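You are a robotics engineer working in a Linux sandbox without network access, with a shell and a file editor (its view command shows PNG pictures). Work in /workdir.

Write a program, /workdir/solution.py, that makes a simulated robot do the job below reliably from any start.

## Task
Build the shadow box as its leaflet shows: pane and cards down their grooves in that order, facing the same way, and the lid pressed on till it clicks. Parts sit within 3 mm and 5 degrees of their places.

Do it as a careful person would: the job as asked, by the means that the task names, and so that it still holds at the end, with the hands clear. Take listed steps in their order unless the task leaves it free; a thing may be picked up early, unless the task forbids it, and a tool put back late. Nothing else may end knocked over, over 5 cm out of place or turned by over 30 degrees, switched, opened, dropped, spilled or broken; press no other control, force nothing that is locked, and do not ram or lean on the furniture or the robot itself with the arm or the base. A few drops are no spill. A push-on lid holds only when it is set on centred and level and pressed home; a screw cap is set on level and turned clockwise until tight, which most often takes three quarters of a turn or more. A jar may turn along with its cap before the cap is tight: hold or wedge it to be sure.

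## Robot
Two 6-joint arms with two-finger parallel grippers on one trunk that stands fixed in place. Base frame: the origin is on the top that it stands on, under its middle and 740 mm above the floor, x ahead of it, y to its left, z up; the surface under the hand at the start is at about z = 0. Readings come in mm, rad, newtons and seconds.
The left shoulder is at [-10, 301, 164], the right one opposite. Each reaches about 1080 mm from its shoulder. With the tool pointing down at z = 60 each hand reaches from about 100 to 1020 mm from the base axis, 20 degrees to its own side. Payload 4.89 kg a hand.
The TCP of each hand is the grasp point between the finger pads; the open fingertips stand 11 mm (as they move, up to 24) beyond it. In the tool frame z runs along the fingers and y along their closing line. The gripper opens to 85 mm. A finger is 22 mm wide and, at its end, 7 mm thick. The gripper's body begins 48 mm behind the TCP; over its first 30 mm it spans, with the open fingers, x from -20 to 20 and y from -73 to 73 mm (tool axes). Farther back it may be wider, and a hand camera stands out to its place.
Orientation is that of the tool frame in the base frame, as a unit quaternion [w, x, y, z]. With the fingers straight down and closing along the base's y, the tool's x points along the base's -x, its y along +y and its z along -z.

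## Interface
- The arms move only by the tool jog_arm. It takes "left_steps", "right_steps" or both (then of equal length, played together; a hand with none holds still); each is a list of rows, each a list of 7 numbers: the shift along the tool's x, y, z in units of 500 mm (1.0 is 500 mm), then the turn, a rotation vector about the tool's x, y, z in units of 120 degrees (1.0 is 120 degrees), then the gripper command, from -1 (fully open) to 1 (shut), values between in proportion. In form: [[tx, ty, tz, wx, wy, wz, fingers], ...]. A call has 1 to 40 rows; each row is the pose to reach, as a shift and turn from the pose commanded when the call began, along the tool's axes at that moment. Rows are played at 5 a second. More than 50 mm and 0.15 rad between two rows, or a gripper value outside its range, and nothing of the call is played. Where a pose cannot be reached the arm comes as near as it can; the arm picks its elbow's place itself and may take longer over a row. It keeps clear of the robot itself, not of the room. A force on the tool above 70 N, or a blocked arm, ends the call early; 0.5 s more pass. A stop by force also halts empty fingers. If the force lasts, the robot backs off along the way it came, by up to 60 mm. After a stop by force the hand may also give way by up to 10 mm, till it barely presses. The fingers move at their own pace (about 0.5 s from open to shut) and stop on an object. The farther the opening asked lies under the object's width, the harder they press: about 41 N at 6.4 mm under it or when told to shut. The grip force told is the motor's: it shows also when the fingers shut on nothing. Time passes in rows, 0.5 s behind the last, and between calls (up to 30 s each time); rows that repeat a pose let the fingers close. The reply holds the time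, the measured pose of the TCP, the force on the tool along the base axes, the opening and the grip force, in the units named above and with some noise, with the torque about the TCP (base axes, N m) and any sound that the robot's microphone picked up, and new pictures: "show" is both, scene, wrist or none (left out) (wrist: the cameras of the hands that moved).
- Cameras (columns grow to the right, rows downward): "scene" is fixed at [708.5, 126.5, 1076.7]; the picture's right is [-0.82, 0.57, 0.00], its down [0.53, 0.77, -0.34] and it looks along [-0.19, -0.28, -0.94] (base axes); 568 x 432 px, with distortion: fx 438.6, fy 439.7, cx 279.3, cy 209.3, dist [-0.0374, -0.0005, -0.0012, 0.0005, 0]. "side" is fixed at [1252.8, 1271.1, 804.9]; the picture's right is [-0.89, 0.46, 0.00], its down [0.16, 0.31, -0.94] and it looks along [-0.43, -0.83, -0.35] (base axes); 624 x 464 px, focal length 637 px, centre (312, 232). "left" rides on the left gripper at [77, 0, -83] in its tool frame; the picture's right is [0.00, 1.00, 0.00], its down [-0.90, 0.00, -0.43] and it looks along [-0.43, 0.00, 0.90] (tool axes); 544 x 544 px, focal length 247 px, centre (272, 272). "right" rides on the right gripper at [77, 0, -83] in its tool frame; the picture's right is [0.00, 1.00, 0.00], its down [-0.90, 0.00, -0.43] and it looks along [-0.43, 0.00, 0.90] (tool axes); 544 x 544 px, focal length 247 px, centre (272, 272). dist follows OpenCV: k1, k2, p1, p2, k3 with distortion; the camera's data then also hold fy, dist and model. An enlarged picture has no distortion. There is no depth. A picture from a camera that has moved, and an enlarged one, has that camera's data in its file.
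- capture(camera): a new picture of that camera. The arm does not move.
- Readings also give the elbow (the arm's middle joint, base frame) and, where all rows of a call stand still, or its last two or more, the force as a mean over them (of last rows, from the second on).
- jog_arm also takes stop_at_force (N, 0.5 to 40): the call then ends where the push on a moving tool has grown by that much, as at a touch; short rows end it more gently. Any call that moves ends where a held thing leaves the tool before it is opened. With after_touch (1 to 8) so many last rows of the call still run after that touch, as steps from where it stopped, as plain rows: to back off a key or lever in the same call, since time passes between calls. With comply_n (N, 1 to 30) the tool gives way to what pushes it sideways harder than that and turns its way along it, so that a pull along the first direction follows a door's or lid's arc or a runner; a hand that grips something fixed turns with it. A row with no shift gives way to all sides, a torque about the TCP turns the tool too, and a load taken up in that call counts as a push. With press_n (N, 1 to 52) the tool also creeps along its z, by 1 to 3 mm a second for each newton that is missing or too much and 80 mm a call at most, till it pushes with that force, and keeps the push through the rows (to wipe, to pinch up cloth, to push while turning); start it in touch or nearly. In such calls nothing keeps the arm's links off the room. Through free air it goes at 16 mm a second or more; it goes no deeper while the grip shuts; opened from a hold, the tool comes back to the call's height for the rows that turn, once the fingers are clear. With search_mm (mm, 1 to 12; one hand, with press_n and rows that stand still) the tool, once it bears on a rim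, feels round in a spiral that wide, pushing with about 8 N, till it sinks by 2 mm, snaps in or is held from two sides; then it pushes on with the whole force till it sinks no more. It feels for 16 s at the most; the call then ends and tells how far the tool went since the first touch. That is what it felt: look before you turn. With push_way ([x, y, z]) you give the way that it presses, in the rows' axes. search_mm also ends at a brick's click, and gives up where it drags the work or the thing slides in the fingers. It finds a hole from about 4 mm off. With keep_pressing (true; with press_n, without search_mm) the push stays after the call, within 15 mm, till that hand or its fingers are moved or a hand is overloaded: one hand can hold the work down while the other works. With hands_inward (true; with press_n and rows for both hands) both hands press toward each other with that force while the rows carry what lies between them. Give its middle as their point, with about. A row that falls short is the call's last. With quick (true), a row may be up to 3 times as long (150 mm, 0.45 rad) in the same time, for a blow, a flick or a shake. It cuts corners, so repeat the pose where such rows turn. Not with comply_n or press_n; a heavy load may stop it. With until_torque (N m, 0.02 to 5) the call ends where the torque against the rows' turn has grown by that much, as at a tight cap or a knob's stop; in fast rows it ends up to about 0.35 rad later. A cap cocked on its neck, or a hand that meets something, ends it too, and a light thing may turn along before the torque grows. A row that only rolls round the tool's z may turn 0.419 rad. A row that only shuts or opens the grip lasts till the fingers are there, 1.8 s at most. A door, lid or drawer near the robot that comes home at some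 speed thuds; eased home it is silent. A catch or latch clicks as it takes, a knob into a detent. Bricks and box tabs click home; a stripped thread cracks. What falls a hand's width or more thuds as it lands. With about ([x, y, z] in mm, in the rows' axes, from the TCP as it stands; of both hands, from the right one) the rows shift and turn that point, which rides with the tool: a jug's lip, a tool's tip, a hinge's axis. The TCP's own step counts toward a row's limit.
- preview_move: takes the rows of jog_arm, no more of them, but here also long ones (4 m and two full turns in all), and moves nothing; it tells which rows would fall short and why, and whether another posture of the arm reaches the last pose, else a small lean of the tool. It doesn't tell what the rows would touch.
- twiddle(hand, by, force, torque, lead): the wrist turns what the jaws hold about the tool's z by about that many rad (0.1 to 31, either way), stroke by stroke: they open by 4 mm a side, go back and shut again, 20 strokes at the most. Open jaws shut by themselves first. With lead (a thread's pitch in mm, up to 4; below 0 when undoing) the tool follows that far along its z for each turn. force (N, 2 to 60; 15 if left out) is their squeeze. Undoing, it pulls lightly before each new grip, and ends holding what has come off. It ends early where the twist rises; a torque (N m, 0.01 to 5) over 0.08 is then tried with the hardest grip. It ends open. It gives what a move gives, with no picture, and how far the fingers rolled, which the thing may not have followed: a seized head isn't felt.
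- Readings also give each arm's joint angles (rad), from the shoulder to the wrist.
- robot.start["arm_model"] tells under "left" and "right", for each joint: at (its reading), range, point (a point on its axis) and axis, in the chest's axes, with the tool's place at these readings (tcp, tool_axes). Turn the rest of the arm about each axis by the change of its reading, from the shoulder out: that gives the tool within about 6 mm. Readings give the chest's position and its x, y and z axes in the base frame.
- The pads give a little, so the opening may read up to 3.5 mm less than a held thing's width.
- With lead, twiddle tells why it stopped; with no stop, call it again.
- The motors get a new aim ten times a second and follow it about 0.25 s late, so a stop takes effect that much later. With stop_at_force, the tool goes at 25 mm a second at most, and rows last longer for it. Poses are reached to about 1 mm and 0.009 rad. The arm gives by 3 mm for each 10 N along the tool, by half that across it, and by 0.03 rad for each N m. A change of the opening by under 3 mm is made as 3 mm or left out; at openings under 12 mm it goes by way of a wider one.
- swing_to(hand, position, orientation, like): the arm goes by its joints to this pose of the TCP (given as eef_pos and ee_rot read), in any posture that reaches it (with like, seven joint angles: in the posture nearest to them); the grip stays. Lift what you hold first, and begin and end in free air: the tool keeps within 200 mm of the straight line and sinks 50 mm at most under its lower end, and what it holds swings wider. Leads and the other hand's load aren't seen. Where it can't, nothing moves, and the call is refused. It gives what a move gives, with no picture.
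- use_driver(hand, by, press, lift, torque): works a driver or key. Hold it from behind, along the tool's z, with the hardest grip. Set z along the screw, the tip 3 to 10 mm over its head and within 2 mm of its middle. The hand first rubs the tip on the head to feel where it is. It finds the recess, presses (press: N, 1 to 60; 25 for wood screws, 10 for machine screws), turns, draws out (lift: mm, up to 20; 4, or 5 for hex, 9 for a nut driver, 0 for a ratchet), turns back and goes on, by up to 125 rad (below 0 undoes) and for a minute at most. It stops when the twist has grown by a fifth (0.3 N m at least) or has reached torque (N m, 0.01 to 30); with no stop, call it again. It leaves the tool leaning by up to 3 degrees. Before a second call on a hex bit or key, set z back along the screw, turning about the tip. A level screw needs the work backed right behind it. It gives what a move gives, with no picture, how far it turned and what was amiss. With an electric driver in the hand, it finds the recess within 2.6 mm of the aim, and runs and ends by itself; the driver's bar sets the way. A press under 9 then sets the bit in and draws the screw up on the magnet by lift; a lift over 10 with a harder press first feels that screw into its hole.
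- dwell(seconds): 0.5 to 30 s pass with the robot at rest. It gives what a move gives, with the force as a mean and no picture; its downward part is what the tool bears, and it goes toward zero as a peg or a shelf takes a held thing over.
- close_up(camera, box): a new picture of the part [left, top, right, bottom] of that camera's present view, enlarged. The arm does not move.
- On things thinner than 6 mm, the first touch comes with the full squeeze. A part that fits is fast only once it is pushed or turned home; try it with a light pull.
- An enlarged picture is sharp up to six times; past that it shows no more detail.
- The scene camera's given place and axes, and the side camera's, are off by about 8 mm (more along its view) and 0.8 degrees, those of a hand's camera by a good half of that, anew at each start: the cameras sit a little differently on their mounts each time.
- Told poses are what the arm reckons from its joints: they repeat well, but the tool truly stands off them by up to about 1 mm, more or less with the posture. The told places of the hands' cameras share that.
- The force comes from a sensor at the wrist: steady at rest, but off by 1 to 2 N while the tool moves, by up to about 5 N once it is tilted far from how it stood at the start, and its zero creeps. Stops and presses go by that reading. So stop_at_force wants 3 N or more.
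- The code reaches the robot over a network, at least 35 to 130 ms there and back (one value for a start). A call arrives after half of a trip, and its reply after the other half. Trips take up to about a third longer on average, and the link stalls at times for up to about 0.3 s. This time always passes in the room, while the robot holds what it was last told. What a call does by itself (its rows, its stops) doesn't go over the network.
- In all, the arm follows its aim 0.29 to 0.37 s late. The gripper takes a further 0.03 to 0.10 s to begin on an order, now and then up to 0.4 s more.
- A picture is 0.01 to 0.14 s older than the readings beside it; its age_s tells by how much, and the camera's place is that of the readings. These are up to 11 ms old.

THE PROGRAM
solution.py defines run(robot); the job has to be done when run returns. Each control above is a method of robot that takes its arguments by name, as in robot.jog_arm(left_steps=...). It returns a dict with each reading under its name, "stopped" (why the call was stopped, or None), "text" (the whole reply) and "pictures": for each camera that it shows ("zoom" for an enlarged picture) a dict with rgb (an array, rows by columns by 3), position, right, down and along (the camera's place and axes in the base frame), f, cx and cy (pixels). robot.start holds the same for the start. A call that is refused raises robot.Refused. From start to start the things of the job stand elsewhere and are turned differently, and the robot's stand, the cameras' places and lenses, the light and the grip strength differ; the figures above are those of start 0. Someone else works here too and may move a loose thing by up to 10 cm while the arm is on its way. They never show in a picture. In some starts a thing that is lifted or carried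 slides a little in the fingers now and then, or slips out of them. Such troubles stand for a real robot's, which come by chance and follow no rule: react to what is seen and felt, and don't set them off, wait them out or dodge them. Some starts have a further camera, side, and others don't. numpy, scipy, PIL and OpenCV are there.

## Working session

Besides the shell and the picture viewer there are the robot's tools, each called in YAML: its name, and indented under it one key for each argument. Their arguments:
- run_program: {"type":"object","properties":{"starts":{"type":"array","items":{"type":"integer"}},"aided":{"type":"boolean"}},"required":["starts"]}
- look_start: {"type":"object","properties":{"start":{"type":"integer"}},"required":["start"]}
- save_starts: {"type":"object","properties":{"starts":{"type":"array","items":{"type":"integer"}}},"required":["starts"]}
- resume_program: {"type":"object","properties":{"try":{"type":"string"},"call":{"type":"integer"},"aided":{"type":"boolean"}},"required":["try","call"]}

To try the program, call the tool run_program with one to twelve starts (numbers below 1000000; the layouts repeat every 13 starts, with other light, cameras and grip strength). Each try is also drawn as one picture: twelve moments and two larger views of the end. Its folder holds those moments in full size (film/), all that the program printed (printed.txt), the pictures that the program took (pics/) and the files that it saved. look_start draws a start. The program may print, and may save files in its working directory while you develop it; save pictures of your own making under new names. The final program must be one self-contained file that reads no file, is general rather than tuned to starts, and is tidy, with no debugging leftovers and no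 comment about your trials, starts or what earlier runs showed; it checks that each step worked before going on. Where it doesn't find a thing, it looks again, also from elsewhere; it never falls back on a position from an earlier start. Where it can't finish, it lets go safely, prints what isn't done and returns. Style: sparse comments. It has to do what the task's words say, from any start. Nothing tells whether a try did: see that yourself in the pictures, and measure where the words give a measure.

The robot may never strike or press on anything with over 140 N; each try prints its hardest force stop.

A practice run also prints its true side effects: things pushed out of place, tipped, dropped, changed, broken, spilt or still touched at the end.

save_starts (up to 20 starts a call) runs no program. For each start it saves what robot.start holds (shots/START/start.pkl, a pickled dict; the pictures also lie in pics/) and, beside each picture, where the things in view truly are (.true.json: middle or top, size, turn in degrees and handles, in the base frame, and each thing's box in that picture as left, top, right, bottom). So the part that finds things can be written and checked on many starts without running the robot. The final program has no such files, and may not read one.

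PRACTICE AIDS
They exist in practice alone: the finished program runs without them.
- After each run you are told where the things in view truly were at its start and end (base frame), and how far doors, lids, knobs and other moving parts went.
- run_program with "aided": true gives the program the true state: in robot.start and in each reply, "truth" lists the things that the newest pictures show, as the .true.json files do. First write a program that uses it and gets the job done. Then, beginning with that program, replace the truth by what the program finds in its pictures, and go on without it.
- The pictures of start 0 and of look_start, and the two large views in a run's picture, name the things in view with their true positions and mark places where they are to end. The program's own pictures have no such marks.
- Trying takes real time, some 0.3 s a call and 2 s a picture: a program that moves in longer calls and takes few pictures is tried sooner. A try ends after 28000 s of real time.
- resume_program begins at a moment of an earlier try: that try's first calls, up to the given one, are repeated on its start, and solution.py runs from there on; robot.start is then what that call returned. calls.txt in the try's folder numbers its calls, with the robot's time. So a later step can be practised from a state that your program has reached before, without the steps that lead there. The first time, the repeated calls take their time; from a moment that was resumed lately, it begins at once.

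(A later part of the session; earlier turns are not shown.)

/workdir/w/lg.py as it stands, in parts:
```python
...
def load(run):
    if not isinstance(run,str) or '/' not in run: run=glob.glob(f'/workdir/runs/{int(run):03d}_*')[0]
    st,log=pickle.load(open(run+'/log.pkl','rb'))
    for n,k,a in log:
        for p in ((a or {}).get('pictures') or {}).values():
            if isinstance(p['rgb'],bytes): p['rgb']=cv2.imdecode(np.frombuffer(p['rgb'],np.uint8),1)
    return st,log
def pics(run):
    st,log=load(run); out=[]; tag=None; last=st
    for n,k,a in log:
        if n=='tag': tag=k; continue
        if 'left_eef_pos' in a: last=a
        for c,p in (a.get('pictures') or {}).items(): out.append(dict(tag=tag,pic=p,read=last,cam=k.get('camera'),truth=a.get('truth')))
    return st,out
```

```bash
cd /workdir && cat w/aided.py w/harness.py w/lg.py w/geo.py; ls runs runs/007_start2 runs/007_start2/*; cat runs/007_start2/printed.txt; cat runs/007_start2/calls.txt
```

```text
def tipped(p,R): return Pose(np.asarray(p,float)-TIP*R[:,2],R)
def park(h):
    h.go(Pose([240,-270*h.mirror[1],640],attitude(0)),step=48)
def run(robot):
    T=robot.truth
    F=T['shadow box frame']['centre']; frame0=Pose.flat(F[0],F[1],130,0)
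    H=[Hand(robot,s) for s in('left','right')]
    sheet,sc=find_sheet([View(robot.start['pictures'][h.side],h.pose.p,h.mount) for h in H])
    cur=[None]
    def use(h):
        if cur[0] is h: return
        park(H[1-H.index(h)]); cur[0]=h
        if h.frame is None:
            views=[]
            for yaw,lean,ht,off in [(90,0,140,25),(90,25,220,0),(-90,0,220,15),(-90,25,150,0)]:
                h.go(h.eye_at(frame0([0,0,ht])+attitude(yaw)[:,0]*off,attitude(yaw,lean)),step=45)
                robot.tag('cal'); views.append(h.look(rim_corners(frame0)[:4],20))
            h.mount,h.frame,share=fit_mount(views,frame0,h.mount)
            print(h.side,'mount',(h.mount-h.told_mount).round(4),h.frame.p.round(2),round(h.frame.yaw,2),share)
            h.go(h.eye_at(np.array([480,F[1],480]),attitude(0,20)),step=45); robot.tag('over'); h.look()
    for k,name in enumerate(ORDER):
        t=[v for n,v in T.items() if name in n][0]
        c=np.array(t['centre']); yaw=t['yaw']-90
        card=Pose.flat(c[0],c[1],109,yaw); opts=[]
        for h in H:
            for side in(90,-90):
                for cost,(lean,off) in enumerate([(-10,0),(-20,0),(-20,25)]):
                    R=attitude(side,lean); held=tipped(np.array([0,0,-27])+attitude(side)[:,0]*off,R).inverse()
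                    seat=frame0@Pose.flat((k-3)*9,0,0,0)
                    cl=h.clearance([p@held.inverse() for p in(card,card.raised(150),seat.raised(129),seat.raised(30))],sheet)
                    opts.append((min(cl,30)-3*cost+2*(h is cur[0])+cl/200,h,side,lean,held,cl))
        _,h,side,lean,held,cl=max(opts,key=lambda o:o[0]); print('==',name,h.side,side,lean,round(cl))
        use(h); frame=h.frame; h.aperture=30
        R=attitude(side+yaw); body=card(box([-1,-70,-100],[1,70,0]))
        p=h.eye_at(card([45,0,175])+R[:,0]*25,R)
        h.go(p,step=45); robot.tag('card '+name); h.look(body,15)
        g=card@held.inverse()
        h.go(g.raised(40)); s=h.move(g,stop_at_force=6); h.settle(g)
        h.fingers(0); print(' shut',s,h.read('opening'),h.read('finger_force'),h.read('wrist_force'))
        held=h.pose.inverse()@card
        near=lambda:(h.pose@held)(box([-5,-72*np.sign(side),-100],[5,-15*np.sign(side),0]))
        robot.tag('grip '+name); h.look(near(),8)
        seat=frame@Pose.flat((k-3)*9,0,0,0)
        at=lambda z: seat.raised(100+z)@held.inverse()
        try:
            h.go(g.raised(150)); h.go(at(29))
        except Trouble as e:
            print(' LOST',h.pose.p); robot.tag('lost '+name); h.look(); print(' truth',[(v['centre'],v['yaw'],v['tilt']) for n,v in T.items() if name in n]); h.fingers(30); continue
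        robot.tag('held '+name); h.look(near(),8); h.look(rim_corners(frame)[:4],20)
        t=[v for n,v in T.items() if name in n][0]; d=np.array(t['centre'])-(h.pose@held)([0,0,-50])
        print(' slide',d.round(1),t['yaw'],t['tilt'],t['size'],t['foot_top_z'],h.read('opening'))
        held=h.pose.inverse()@(h.pose@held).shifted(d*(np.abs(d)>1.6))
        h.settle(at(5),held([0,0,-100]))
        end=h.aim.raised(frame.p[2]+2+11*abs(np.sin(np.radians(lean)))-h.aim([0,0,TIP])[2])
        for goal in (at(-20),end):
            s=h.move(goal,stop_at_force=5); print(' in',s,h.read('wrist_force'),h.read('wrist_torque'))
            if s: break
        h.fingers(14); h.go(h.aim.raised(40)); h.aperture=30; h.go(h.eye_at(frame([0,0,170])+R[:,0]*25,R)); robot.tag('after '+name); h.look(rim_corners(frame)[:4],20)
        print(' truth',[(v['centre'],v['yaw'],v['tilt']) for n,v in T.items() if name in n or 'frame' in n])
    t=T['shadow box lid']; lid=Pose.flat(*t['centre'][:2],22,wrap(t['yaw']-90,180))
    h=max(H,key=lambda h:h.clearance([tipped(lid.p,attitude(0))],sheet)); use(h); frame=h.frame
    side=90 if h.side=='right' else -90
    R=attitude(side+lid.yaw); h.aperture=50
    h.go(h.eye_at(lid([0,0,220])+R[:,0]*20,R)); robot.tag('lid'); h.look(lid(box([-36,-80,-13],[36,80,0])),20)
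    t=T['shadow box lid']; print('lid',t['centre'],t['yaw']); lid=Pose.flat(*t['centre'][:2],22,wrap(t['yaw']-90,180)); R=attitude(side+lid.yaw)
    g=tipped(lid([0,0,2]),R); h.go(g.raised(40)); h.move(g,stop_at_force=6); h.settle(g); h.fingers(0)
    print(' shut',h.read('opening'),h.read('finger_force'),h.read('wrist_force'),h.read('wrist_torque'))
    held=h.pose.inverse()@lid; robot.tag('grip lid'); h.look()
    h.go(g.raised(160)); at=lambda z: frame.raised(6+z)@held.inverse()
    h.go(at(45)); robot.tag('held lid'); h.look(); t=T['shadow box lid']; print(' slide',(np.array(t['centre'])-(h.pose@held)([0,0,3.5])).round(1),t['yaw'],t['tilt']); h.settle(at(12))
    for z in np.arange(8,-14,-2):
        s=h.move(at(z),stop_at_force=35); print(' lid',z,s,h.read('wrist_force'),h.read('wrist_torque'),np.round((h.pose@held).p-frame.p,2),h.reply['text'][:40].replace('\n','|'))
        if s: break
    h.go(h.aim.raised(3)); h.fingers(50); h.go(h.aim.raised(100)); h.look()


# ---- practice harness
import pickle as _pk
class _Log:
    def __init__(s, robot):
        s._r=robot; s.start=robot.start; s.Refused=robot.Refused; s.log=[]; s.truth={}; s._t(robot.start)
    def _t(s,r):
        t=r.get('truth') or []
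        for o in (t['things'] if isinstance(t,dict) else t): s.truth[o['name']]=o
    def __getattr__(s,name):
        f=getattr(s._r,name)
        def call(**k):
            r=f(**k); s._t(r); s.log.append((name,k,r))
            if r.get('stopped'): print('   [stop]',len(s.log),r['stopped'])
            for key in r:
                if 'sound' in key or 'hear' in key or 'micro' in key: print('   [sound]',len(s.log),key,r[key])
            return r
        return call
    def tag(s,t): s.log.append(('tag',t,None))
_run=run
def run(robot):
    r=_Log(robot)
    try: _run(r)
    finally:
        for n,k,a in r.log:
            for p in ((a or {}).get('pictures') or {}).values():
                if not isinstance(p['rgb'],bytes): p['rgb']=cv2.imencode('.png',np.asarray(p['rgb']))[1].tobytes()
        _pk.dump((robot.start,r.log),open('log.pkl','wb'))
import sys,pickle,cv2,numpy as np,glob
def load(run):
    if not isinstance(run,str) or '/' not in run: run=glob.glob(f'/workdir/runs/{int(run):03d}_*')[0]
    st,log=pickle.load(open(run+'/log.pkl','rb'))
    for n,k,a in log:
        for p in ((a or {}).get('pictures') or {}).values():
            if isinstance(p['rgb'],bytes): p['rgb']=cv2.imdecode(np.frombuffer(p['rgb'],np.uint8),1)
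    return st,log
def pics(run):
    st,log=load(run); out=[]; tag=None; last=st
    for n,k,a in log:
        if n=='tag': tag=k; continue
        if 'left_eef_pos' in a: last=a
        for c,p in (a.get('pictures') or {}).items(): out.append(dict(tag=tag,pic=p,read=last,cam=k.get('camera'),truth=a.get('truth')))
    return st,out
import numpy as np, cv2, pickle, json, glob
from scipy.spatial.transform import Rotation as Rot
def quat_R(q): return Rot.from_quat([q[1], q[2], q[3], q[0]]).as_matrix()
def axes(c): return np.array([c['right'],c['down'],c['along']],float)
def proj(c,P):
    d=(np.asarray(P,float)-c['position'])@axes(c).T
    x=d[...,0]/d[...,2]; y=d[...,1]/d[...,2]
    if 'dist' in c:
        k1,k2,p1,p2,k3=c['dist']; r2=x*x+y*y; g=1+k1*r2+k2*r2*r2+k3*r2**3
        x,y=x*g+2*p1*x*y+p2*(r2+2*x*x), y*g+p1*(r2+2*y*y)+2*p2*x*y
    return np.stack([c['cx']+c['f']*x,c['cy']+c.get('fy',c['f'])*y],-1)
def ray(c,uv):
    uv=np.asarray(uv,float)
    d=np.stack([(uv[...,0]-c['cx'])/c['f'],(uv[...,1]-c['cy'])/c.get('fy',c['f']),np.ones(uv.shape[:-1])],-1)
    return d@axes(c)
def hit(c,uv,val,ax=2):
    d=ray(c,uv); t=(val-c['position'][ax])/d[...,ax]
    return c['position']+d*t[...,None]
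def rect(c,O,U,V,nu,nv):
    g=np.asarray(O,float)+np.arange(nu)[None,:,None]*np.asarray(U,float)+np.arange(nv)[:,None,None]*np.asarray(V,float)
    uv=proj(c,g).astype(np.float32)
    return cv2.remap(c['rgb'],uv[...,0],uv[...,1],cv2.INTER_LINEAR)
def loadpic(f):
    c=json.load(open(f[:-4]+'.json'))
    for k in ('position','right','down','along'): c[k]=np.array(c[k],float)
    c['rgb']=cv2.imread(f)[...,::-1].copy(); return c
def start(i): return pickle.load(open(f'/workdir/shots/{i}/start.pkl','rb'))
def truth(i):
    T={}
    for f in glob.glob(f'/workdir/shots/{i}/pics/*.true.json'):
        for o in json.load(open(f))['things']: T[o['name']]=o
    return T
def save(f,rgb): cv2.imwrite(f,np.ascontiguousarray(rgb[...,::-1]))
runs/007_start2/calls.txt
runs/007_start2/film.png
runs/007_start2/log.pkl
runs/007_start2/printed.txt
runs/007_start2/solution.py

runs:
002_start0
003_start0
004_start1
005_start1
006_start1
007_start1
007_start2

runs/007_start2:
calls.txt
film
film.png
log.pkl
pics
printed.txt
solution.py

runs/007_start2/film:
00_0s.png
01_0s.png
02_7s.png
03_7s.png
04_7s.png
05_17s.png
06_17s.png
07_23s.png
08_23s.png
09_23s.png
10_28s.png
11_28s.png

runs/007_start2/pics:
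000_left.json
000_left.png
000_right.json
000_right.png
000_scene.json
000_scene.png
000_side.json
000_side.png
004_zoom.json
004_zoom.png
006_zoom.json
006_zoom.png
009_zoom.json
009_zoom.png
011_zoom.json
011_zoom.png
014_left.json
014_left.png
== yellow left -90 -10 89
left mount [ 1.5849e+00 -2.5695e+00  7.9514e+00 -2.6000e-03 -2.0000e-04  5.3000e-03] [ 444.4  -100.59  129.37] -0.22 0.9855855855855856
   [stop] 17 stopped in row 20 (left hand): the arm was blocked (upper arm on something outside); the commanded pose is now the measured one
Traceback (most recent call last):
  File "solution.py", line 508, in run
    try: _run(r)
         ~~~~^^^
  File "solution.py", line 446, in run
    h.go(p,step=45); robot.tag('card '+name); h.look(body,15)
    ~~~~^^^^^^^^^^^
  File "solution.py", line 342, in go
    raise Trouble(f"the {self.side} arm did not get through ({stopped})")
<run_path>.Trouble: the left arm did not get through (stopped in row 20 (left hand): the arm was blocked (upper arm on something outside); the commanded pose is now the measured one)
1 2.1 s jog_arm
2 6.6 s jog_arm
3 6.7 s close_up
4 8.6 s jog_arm
5 8.6 s close_up
6 16.7 s jog_arm
7 16.8 s close_up
8 18.7 s jog_arm
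9 18.8 s close_up
10 23.4 s jog_arm
11 23.4 s capture
12 28.0 s jog_arm
```

View /workdir/runs/007_start2/film.png

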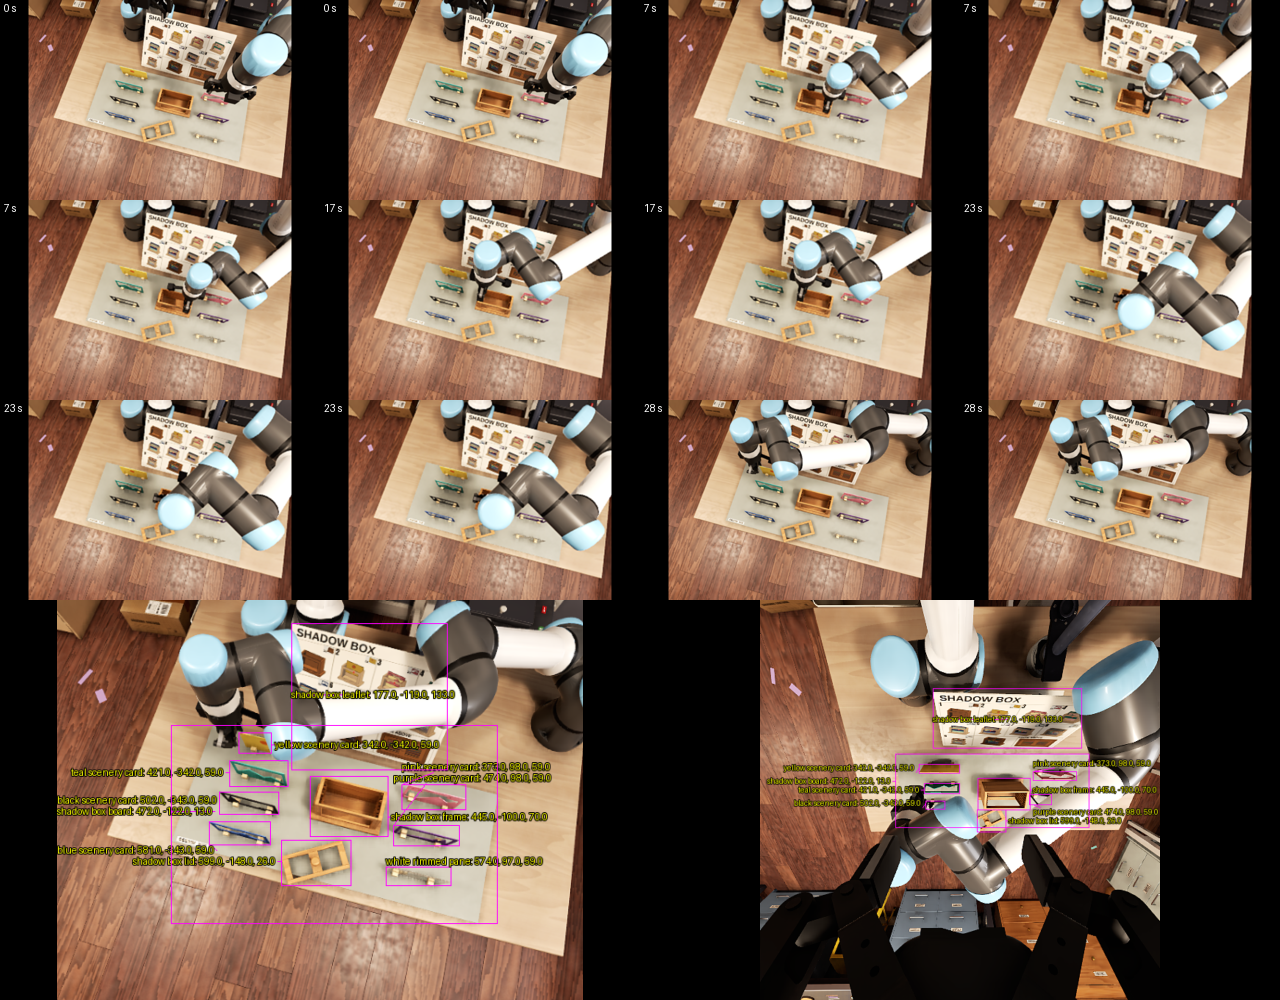

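```bash
cd /workdir && cat w/kin.py w/t9.py; cat > w/t10.py <<'E'
import sys; sys.path.insert(0,'w')
from lg import *
np.set_printoptions(precision=3,suppress=True,linewidth=200)
st,log=load('runs/007_start2')
for n,k,a in log:
    if n=='jog_arm':
        print([ (x,len(k[x])) for x in k if 'steps' in x], a['stopped'])
        for s in('left','right'): print('  ',s,a[s+'_eef_pos'],a[s+'_ee_rot'],a[s+'_joint angles'],a[s+'_elbow'])
print(st['arm_model']['left'])
print(a['text'])
E
python3 w/t10.py
```

```text
import sys; sys.path.insert(0,'w')
from geo import *
DOWN=np.diag([-1.0,1.0,-1.0])
def tool(yaw,lean=0):
    # lean>0: wrist towards +y
    return Rot.from_euler('x',-lean,degrees=True).as_matrix()@Rot.from_euler('z',yaw,degrees=True).as_matrix()@DOWN
def links(side,p,z):
    m=np.array([1,-1,1]) if side=='left' else np.ones(3)
    p=np.array(p)*m; z=np.array(z)*m; B=np.array([60,-420,164.]); W=p-242*z
    d=(W-B)[:2]; r=np.hypot(*d); j1=np.arctan2(d[1],d[0])-np.arcsin(134/r)
    f=np.array([np.cos(j1),np.sin(j1),0]); l=np.array([-f[1],f[0],0]); up=np.array([0,0,1.])
    k=np.cross(z,l); k/=np.linalg.norm(k)
    W4=W-100*k; a,h=(W4-B)@f,(W4-B)[2]; D=np.hypot(a,h)
    if D>812: return None
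    el=np.arctan2(h,a)+np.arccos((425**2+D*D-392**2)/(2*425*D)); u=f*np.cos(el)+up*np.sin(el)
    E=B+425*u; Q=B+a*f+h*up
    caps=[(B+38*l,B+158*l,60),(B+138*l,B+138*l+400*u,50),(E+27*l,E+147*l,55),(E+7*l,Q+7*l,38),(Q-13*l,Q+127*l,40),(W4,W,42),(W,p-60*z,45)]
    return [(a*m,b*m,r) for a,b,r in caps],D,j1
def clear(caps,lf):
    R=Rot.from_euler('z',lf[2]-90,degrees=True).as_matrix(); V=R@[-.5,0,.866]; U=R@[0,1,0]; N=np.cross(U,V)
    O=np.array([lf[0],lf[1],0])+R@[96.5,0,3]; out=[]
    for a,b,r in caps:
        q=(a+np.linspace(0,1,25)[:,None]*(b-a)-O)@np.array([U,V,N]).T
        d=np.linalg.norm(q-np.clip(q,[-210,0,-4],[210,300,0]),axis=1); out.append(d.min()-r)
    return min(out)
if __name__=='__main__':
    LF=pickle.load(open('w/leaf.pkl','rb')); LF[8]=(184,104,91)
    print(links('right',[381,-283,479.3],[0,0,-1])[0][2:4], links('left',[381.4,73.5,444],[0,0,-1])[0][2:4])
    print('check', [clear(links('right',p,[0,0,-1])[0],LF[0]) for p in ([420,-400,450],[550,-400,450])])
    for i in range(13):
        T=truth(i); s=start(i); fy=T['shadow box frame']['centre'][1]
        print('--',i,np.round(LF[i]),fy,'start',[round(clear(links(sd,s[sd+'_eef_pos'],[0,0,-1])[0],LF[i])) for sd in('left','right')])
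        for side in('left','right'):
            row=''
            for n in ('yellow','teal','black','blue','pink','purple','white','shadow box lid'):
                o=[v for k,v in T.items() if k.startswith(n)][0]; r=[]
                for lean in (0,):
                  pass
                def cl(lean):
                    z=tool(90,lean)[:,2]; cs=[]
                    P=[[*o['centre'][:2],123 if 'lid' not in n else 45],[*o['centre'][:2],270],[445,fy,270],[445,fy,150]]
                    for p in P:
                        k=links(side,np.array(p,float)+[0,0,-24]-24*z,z); cs.append(-999 if k is None else clear(k[0],LF[i]))
                    return min(cs)
                c={l:cl(l) for l in (-30,-20,-10,0,10,20,30)}; b=max(c,key=c.get)
                row+=f'{n[-5:]}:{c[0]:4.0f}/{c[b]:3.0f}@{b:<3} '
            print(side[0],row)
import sys,time; sys.path.insert(0,'w')
import geo,pickle
for f in ('a_base','b_fit','b_find','c_hand'): exec(open(f'src/{f}.py').read())
LF=pickle.load(open('w/leaf.pkl','rb')); LF[8]=(184,104,91)
for i in range(13):
    class R: start=geo.start(i)
    H=[Hand(R,s) for s in('left','right')]; t=time.time()
    sh,sc=find_sheet([View(R.start['pictures'][h.side],h.pose.p,h.mount) for h in H])
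    print('--',i,(sh.p[:2]-[96.5,0]).round(),round(sc,2),np.round(LF[i]),round(time.time()-t,1))
    sh=sheet_at(LF[i][0]+96.5*np.sin(np.radians(LF[i][2])),LF[i][1]-96.5*np.cos(np.radians(LF[i][2])),LF[i][2]-90)
    T=geo.truth(i); fy=T['shadow box frame']['centre'][1]; row=''
    for k,n in enumerate(ORDER):
        c=[v for m,v in T.items() if n in m][0]['centre']; res=[]
        for off in (0,25,45):
            o={}
            for h in H:
              for yaw in(90,-90):
                for lean in(-8,-14,-20):
                    Rr=attitude(yaw,lean); d=attitude(yaw)[:,0]*off-TIP*Rr[:,2]
                    o[h.side[0],yaw,lean]=h.clearance([Pose(np.array(p)+d,Rr) for p in([c[0],c[1],82],[c[0],c[1],230],[418+9*k,fy,230],[418+9*k,fy,135])],sh)
            b=max(o,key=o.get); res.append(f'{o[b]:.0f}{b[0]}')
        row+=n+':'+'/'.join(res)+' '
    print(row)
[('right_steps', 6)] None
   left [472.3, 43.3, 421.8] [0.0, 0.001, 1.0, 0.0] [0.497, 0.136, 0.0, 1.232, 1.37, 1.571, 0.496] [106.9, 386.1, 585.1]
   right [240.4, -269.6, 639.9] [0.001, 0.0, 1.0, 0.0] [0.087, -0.333, 0.0, 0.965, 0.634, 1.571, 0.087] [-78.9, -425.2, 565.9]
[('left_steps', 19)] None
   left [445.5, -50.2, 186.6] [-0.001, -0.705, 0.709, 0.0] [0.661, 0.304, 0.0, 1.635, 1.939, 1.567, 2.227] [156.1, 337.1, 569.9]
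   right [240.5, -269.7, 639.9] [0.0, 0.0, 1.0, 0.0] [0.087, -0.333, 0.0, 0.965, 0.632, 1.571, 0.087] [-78.9, -425.2, 565.9]
[('left_steps', 6)] None
   left [445.1, -67.6, 242.5] [0.152, 0.691, -0.69, 0.152] [0.538, 0.157, 0.0, 1.791, 2.182, 1.203, 2.155] [114.2, 380.1, 584.0]
   right [240.5, -269.6, 639.9] [0.0, 0.0, 1.0, 0.0] [0.089, -0.333, 0.0, 0.965, 0.632, 1.571, 0.089] [-78.9, -425.2, 565.9]
[('left_steps', 37)] None
   left [444.9, -159.5, 267.0] [0.001, 0.706, 0.708, 0.001] [0.791, 0.468, 0.0, 1.192, 1.663, 1.573, -0.778] [190.0, 278.9, 542.9]
   right [240.5, -269.6, 639.9] [0.0, 0.0, 1.0, 0.0] [0.089, -0.333, 0.0, 0.965, 0.632, 1.571, 0.087] [-78.9, -425.2, 565.9]
[('left_steps', 6)] None
   left [444.2, -132.8, 173.0] [-0.152, 0.689, 0.692, 0.153] [0.862, 0.679, 0.0, 1.068, 1.408, 1.848, -0.658] [228.0, 213.0, 494.9]
   right [240.4, -269.8, 639.9] [0.0, 0.0, 1.0, 0.0] [0.087, -0.333, 0.0, 0.965, 0.632, 1.571, 0.087] [-78.9, -425.2, 565.9]
[('left_steps', 19)] None
   left [523.7, -102.1, 384.5] [-0.176, -0.001, 0.984, 0.0] [0.583, 0.773, 0.0, 0.34, 0.817, 1.379, 0.557] [304.0, 250.9, 468.0]
   right [240.5, -269.6, 639.9] [0.0, 0.0, 1.0, 0.0] [0.087, -0.333, 0.0, 0.965, 0.632, 1.571, 0.087] [-78.9, -425.2, 565.9]
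[('left_steps', 20)] stopped in row 20 (left hand): the arm was blocked (upper arm on something outside); the commanded pose is now the measured one
   left [387.8, -387.7, 221.0] [0.006, 0.702, 0.712, 0.0] [1.031, 1.131, 0.0, 0.138, 1.279, 1.574, -0.525] [251.1, 86.0, 345.0]
   right [240.3, -269.8, 639.9] [0.0, 0.0, 1.0, 0.0] [0.087, -0.333, 0.0, 0.965, 0.632, 1.571, 0.087] [-78.9, -425.2, 565.9]
{'at': [0.49794, 0.13614, 0.0, 1.23255, 1.36973, 1.57045, 0.49585], 'range': [[-2.96706, 2.96706], [-1.65806, 1.95477], [0.0, 0.0], [0.03491, 2.86234], [-1.15192, 4.76475], [-2.96706, 2.96706], [-3.05433, 3.05433]], 'point': [[60.0, 420.0, 0.0], [-5.9, 298.8, 0.0], [-5.9, 298.8, 0.0], [107.3, 386.3, 421.1], [444.7, 202.9, 499.8], [384.1, 91.3, 499.8], [472.0, 43.4, 399.9]], 'axis': [[0.0, 0.0, -1.0], [0.4777, 0.8785, 0.0], [0.0, 0.0, 0.0], [0.4777, 0.8785, 0.0], [-0.4777, -0.8785, 0.0], [0.8785, -0.4777, 0.001], [-0.0007, 0.0008, 1.0]], 'slides': [False, False, False, False, False, False, False], 'tcp': [472.1, 43.3, 257.9], 'tool_axes': [[-1.0, 0.0021, -0.0007], [0.0021, 1.0, -0.0008], [0.0007, -0.0008, -1.0]]}
time: 28.0
left_eef_pos: [387.8, -387.7, 221.0]
left_ee_rot: [0.006, 0.702, 0.712, 0.0]
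left_wrist_force: [0.1, 0.3, 0.7]
left_wrist_torque: [-0.03, 0.01, 0.0]
left_opening: 30.4
left_finger_force: 0.0
left_joint angles: [1.031, 1.131, 0.0, 0.138, 1.279, 1.574, -0.525]
left_elbow: [251.1, 86.0, 345.0]
right_eef_pos: [240.3, -269.8, 639.9]
right_ee_rot: [0.0, 0.0, 1.0, 0.0]
right_wrist_force: [0.3, -0.5, 0.4]
right_wrist_torque: [0.08, 0.03, -0.01]
right_opening: 85.1
right_finger_force: 0.1
right_joint angles: [0.087, -0.333, 0.0, 0.965, 0.632, 1.571, 0.087]
right_elbow: [-78.9, -425.2, 565.9]
left joints allow a turn about the tool's z of: [2.443, -3.491]
the left upper arm leant on something, up to 72 N
chest position: [-0.0, -0.2, 163.8]
chest axes: [[1.0, -0.0001, 0.0002], [0.0001, 1.0, 0.0001], [-0.0002, -0.0001, 1.0]]
hardest press of base, trunk or arm so far: 70 N
stops so far: 1
stopped in row 20 (left hand): the arm was blocked (upper arm on something outside); the commanded pose is now the measured one
```

```bash
cd /workdir && cat runs/007_start1/printed.txt | head -40; cat > w/t11.py <<'E'
import sys; sys.path.insert(0,'w')
from lg import *
st,P=pics(sys.argv[1]); sel=sys.argv[3].split(',') if len(sys.argv)>3 else None
ims=[]
for p in P:
    if sel and not any(s in (p['tag'] or '') for s in sel): continue
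    im=cv2.resize(np.ascontiguousarray(np.asarray(p['pic']['rgb'])[...,::-1]),(400,400),interpolation=cv2.INTER_AREA)
    cv2.putText(im,str(p['tag']),(4,16),0,0.55,(255,0,255),2); ims.append(im)
print(len(ims))
ims=ims[:20]
c=5 if len(ims)>12 else 4
while len(ims)%c: ims.append(np.zeros_like(ims[0]))
cv2.imwrite(sys.argv[2],np.vstack([np.hstack(ims[i:i+c]) for i in range(0,len(ims),c)]))
E
python3 w/t11.py runs/007_start1 w/m.png over,card,grip,held,after
```

```text
== yellow left 90 -10 87
left mount [-4.3574e+00  2.4264e+00  6.0704e+00  5.8000e-03  8.8000e-03 -6.0000e-03] [444.67 -50.43 128.61] 0.07 0.9764065335753176
 shut None 2.1 33.0 [-1.1  0.   0.6]
 slide [-0.2  0.2 -2.8] 90.0 0 [140.0, 2.0, 100.0] [155.0, 255.0] 2.1
 in None [ 1.5  0.3 -0.2] [-0.03  0.05 -0.03]
 in None [ 0.5 -0.3  0.2] [0.   0.08 0.02]
 truth [([444.0, -50.0, 70.0], 90.0, 0), ([417.0, -51.0, 73.0], 90.0, 0)]
== pink left -90 -10 131
 shut None 1.7 32.8 [ 0.1  0.7 -0.4]
 slide [-0.1 -0.3 -0.4] 90.0 0 [140.0, 2.0, 100.0] [157.0, 257.0] 1.7
 in None [-0.2  0.4  0.3] [-0.11  0.05  0.03]
 in None [-0.2  0.5  0.4] [-0.09 -0.03  0.02]
 truth [([444.0, -50.0, 70.0], 90.0, 0), ([427.0, -51.0, 73.0], 90.0, 0)]
== teal left -90 -10 115
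 shut None 1.7 32.7 [ 0.1  0.8 -0.1]
 slide [ 0.2 -0.4  0. ] 90.0 0 [140.0, 2.0, 100.0] [157.0, 257.0] 1.7
 in None [ 0.2  0.2 -0.6] [-0.09  0.01  0.02]
 in None [ 0.4  0.  -0.2] [-0.04  0.04 -0.01]
 truth [([445.0, -50.0, 70.0], 90.0, 0), ([436.0, -51.0, 73.0], 90.0, 0)]
== blue left -90 -10 52
Traceback (most recent call last):
  File "solution.py", line 508, in run
    try: _run(r)
         ~~~~^^^
  File "solution.py", line 446, in run
    h.go(p,step=45); robot.tag('card '+name); h.look(body,15)
    ~~~~^^^^^^^^^^^
  File "solution.py", line 342, in go
    raise Trouble(f"the {self.side} arm did not get through ({stopped})")
<run_path>.Trouble: the left arm did not get through (None)
16
```

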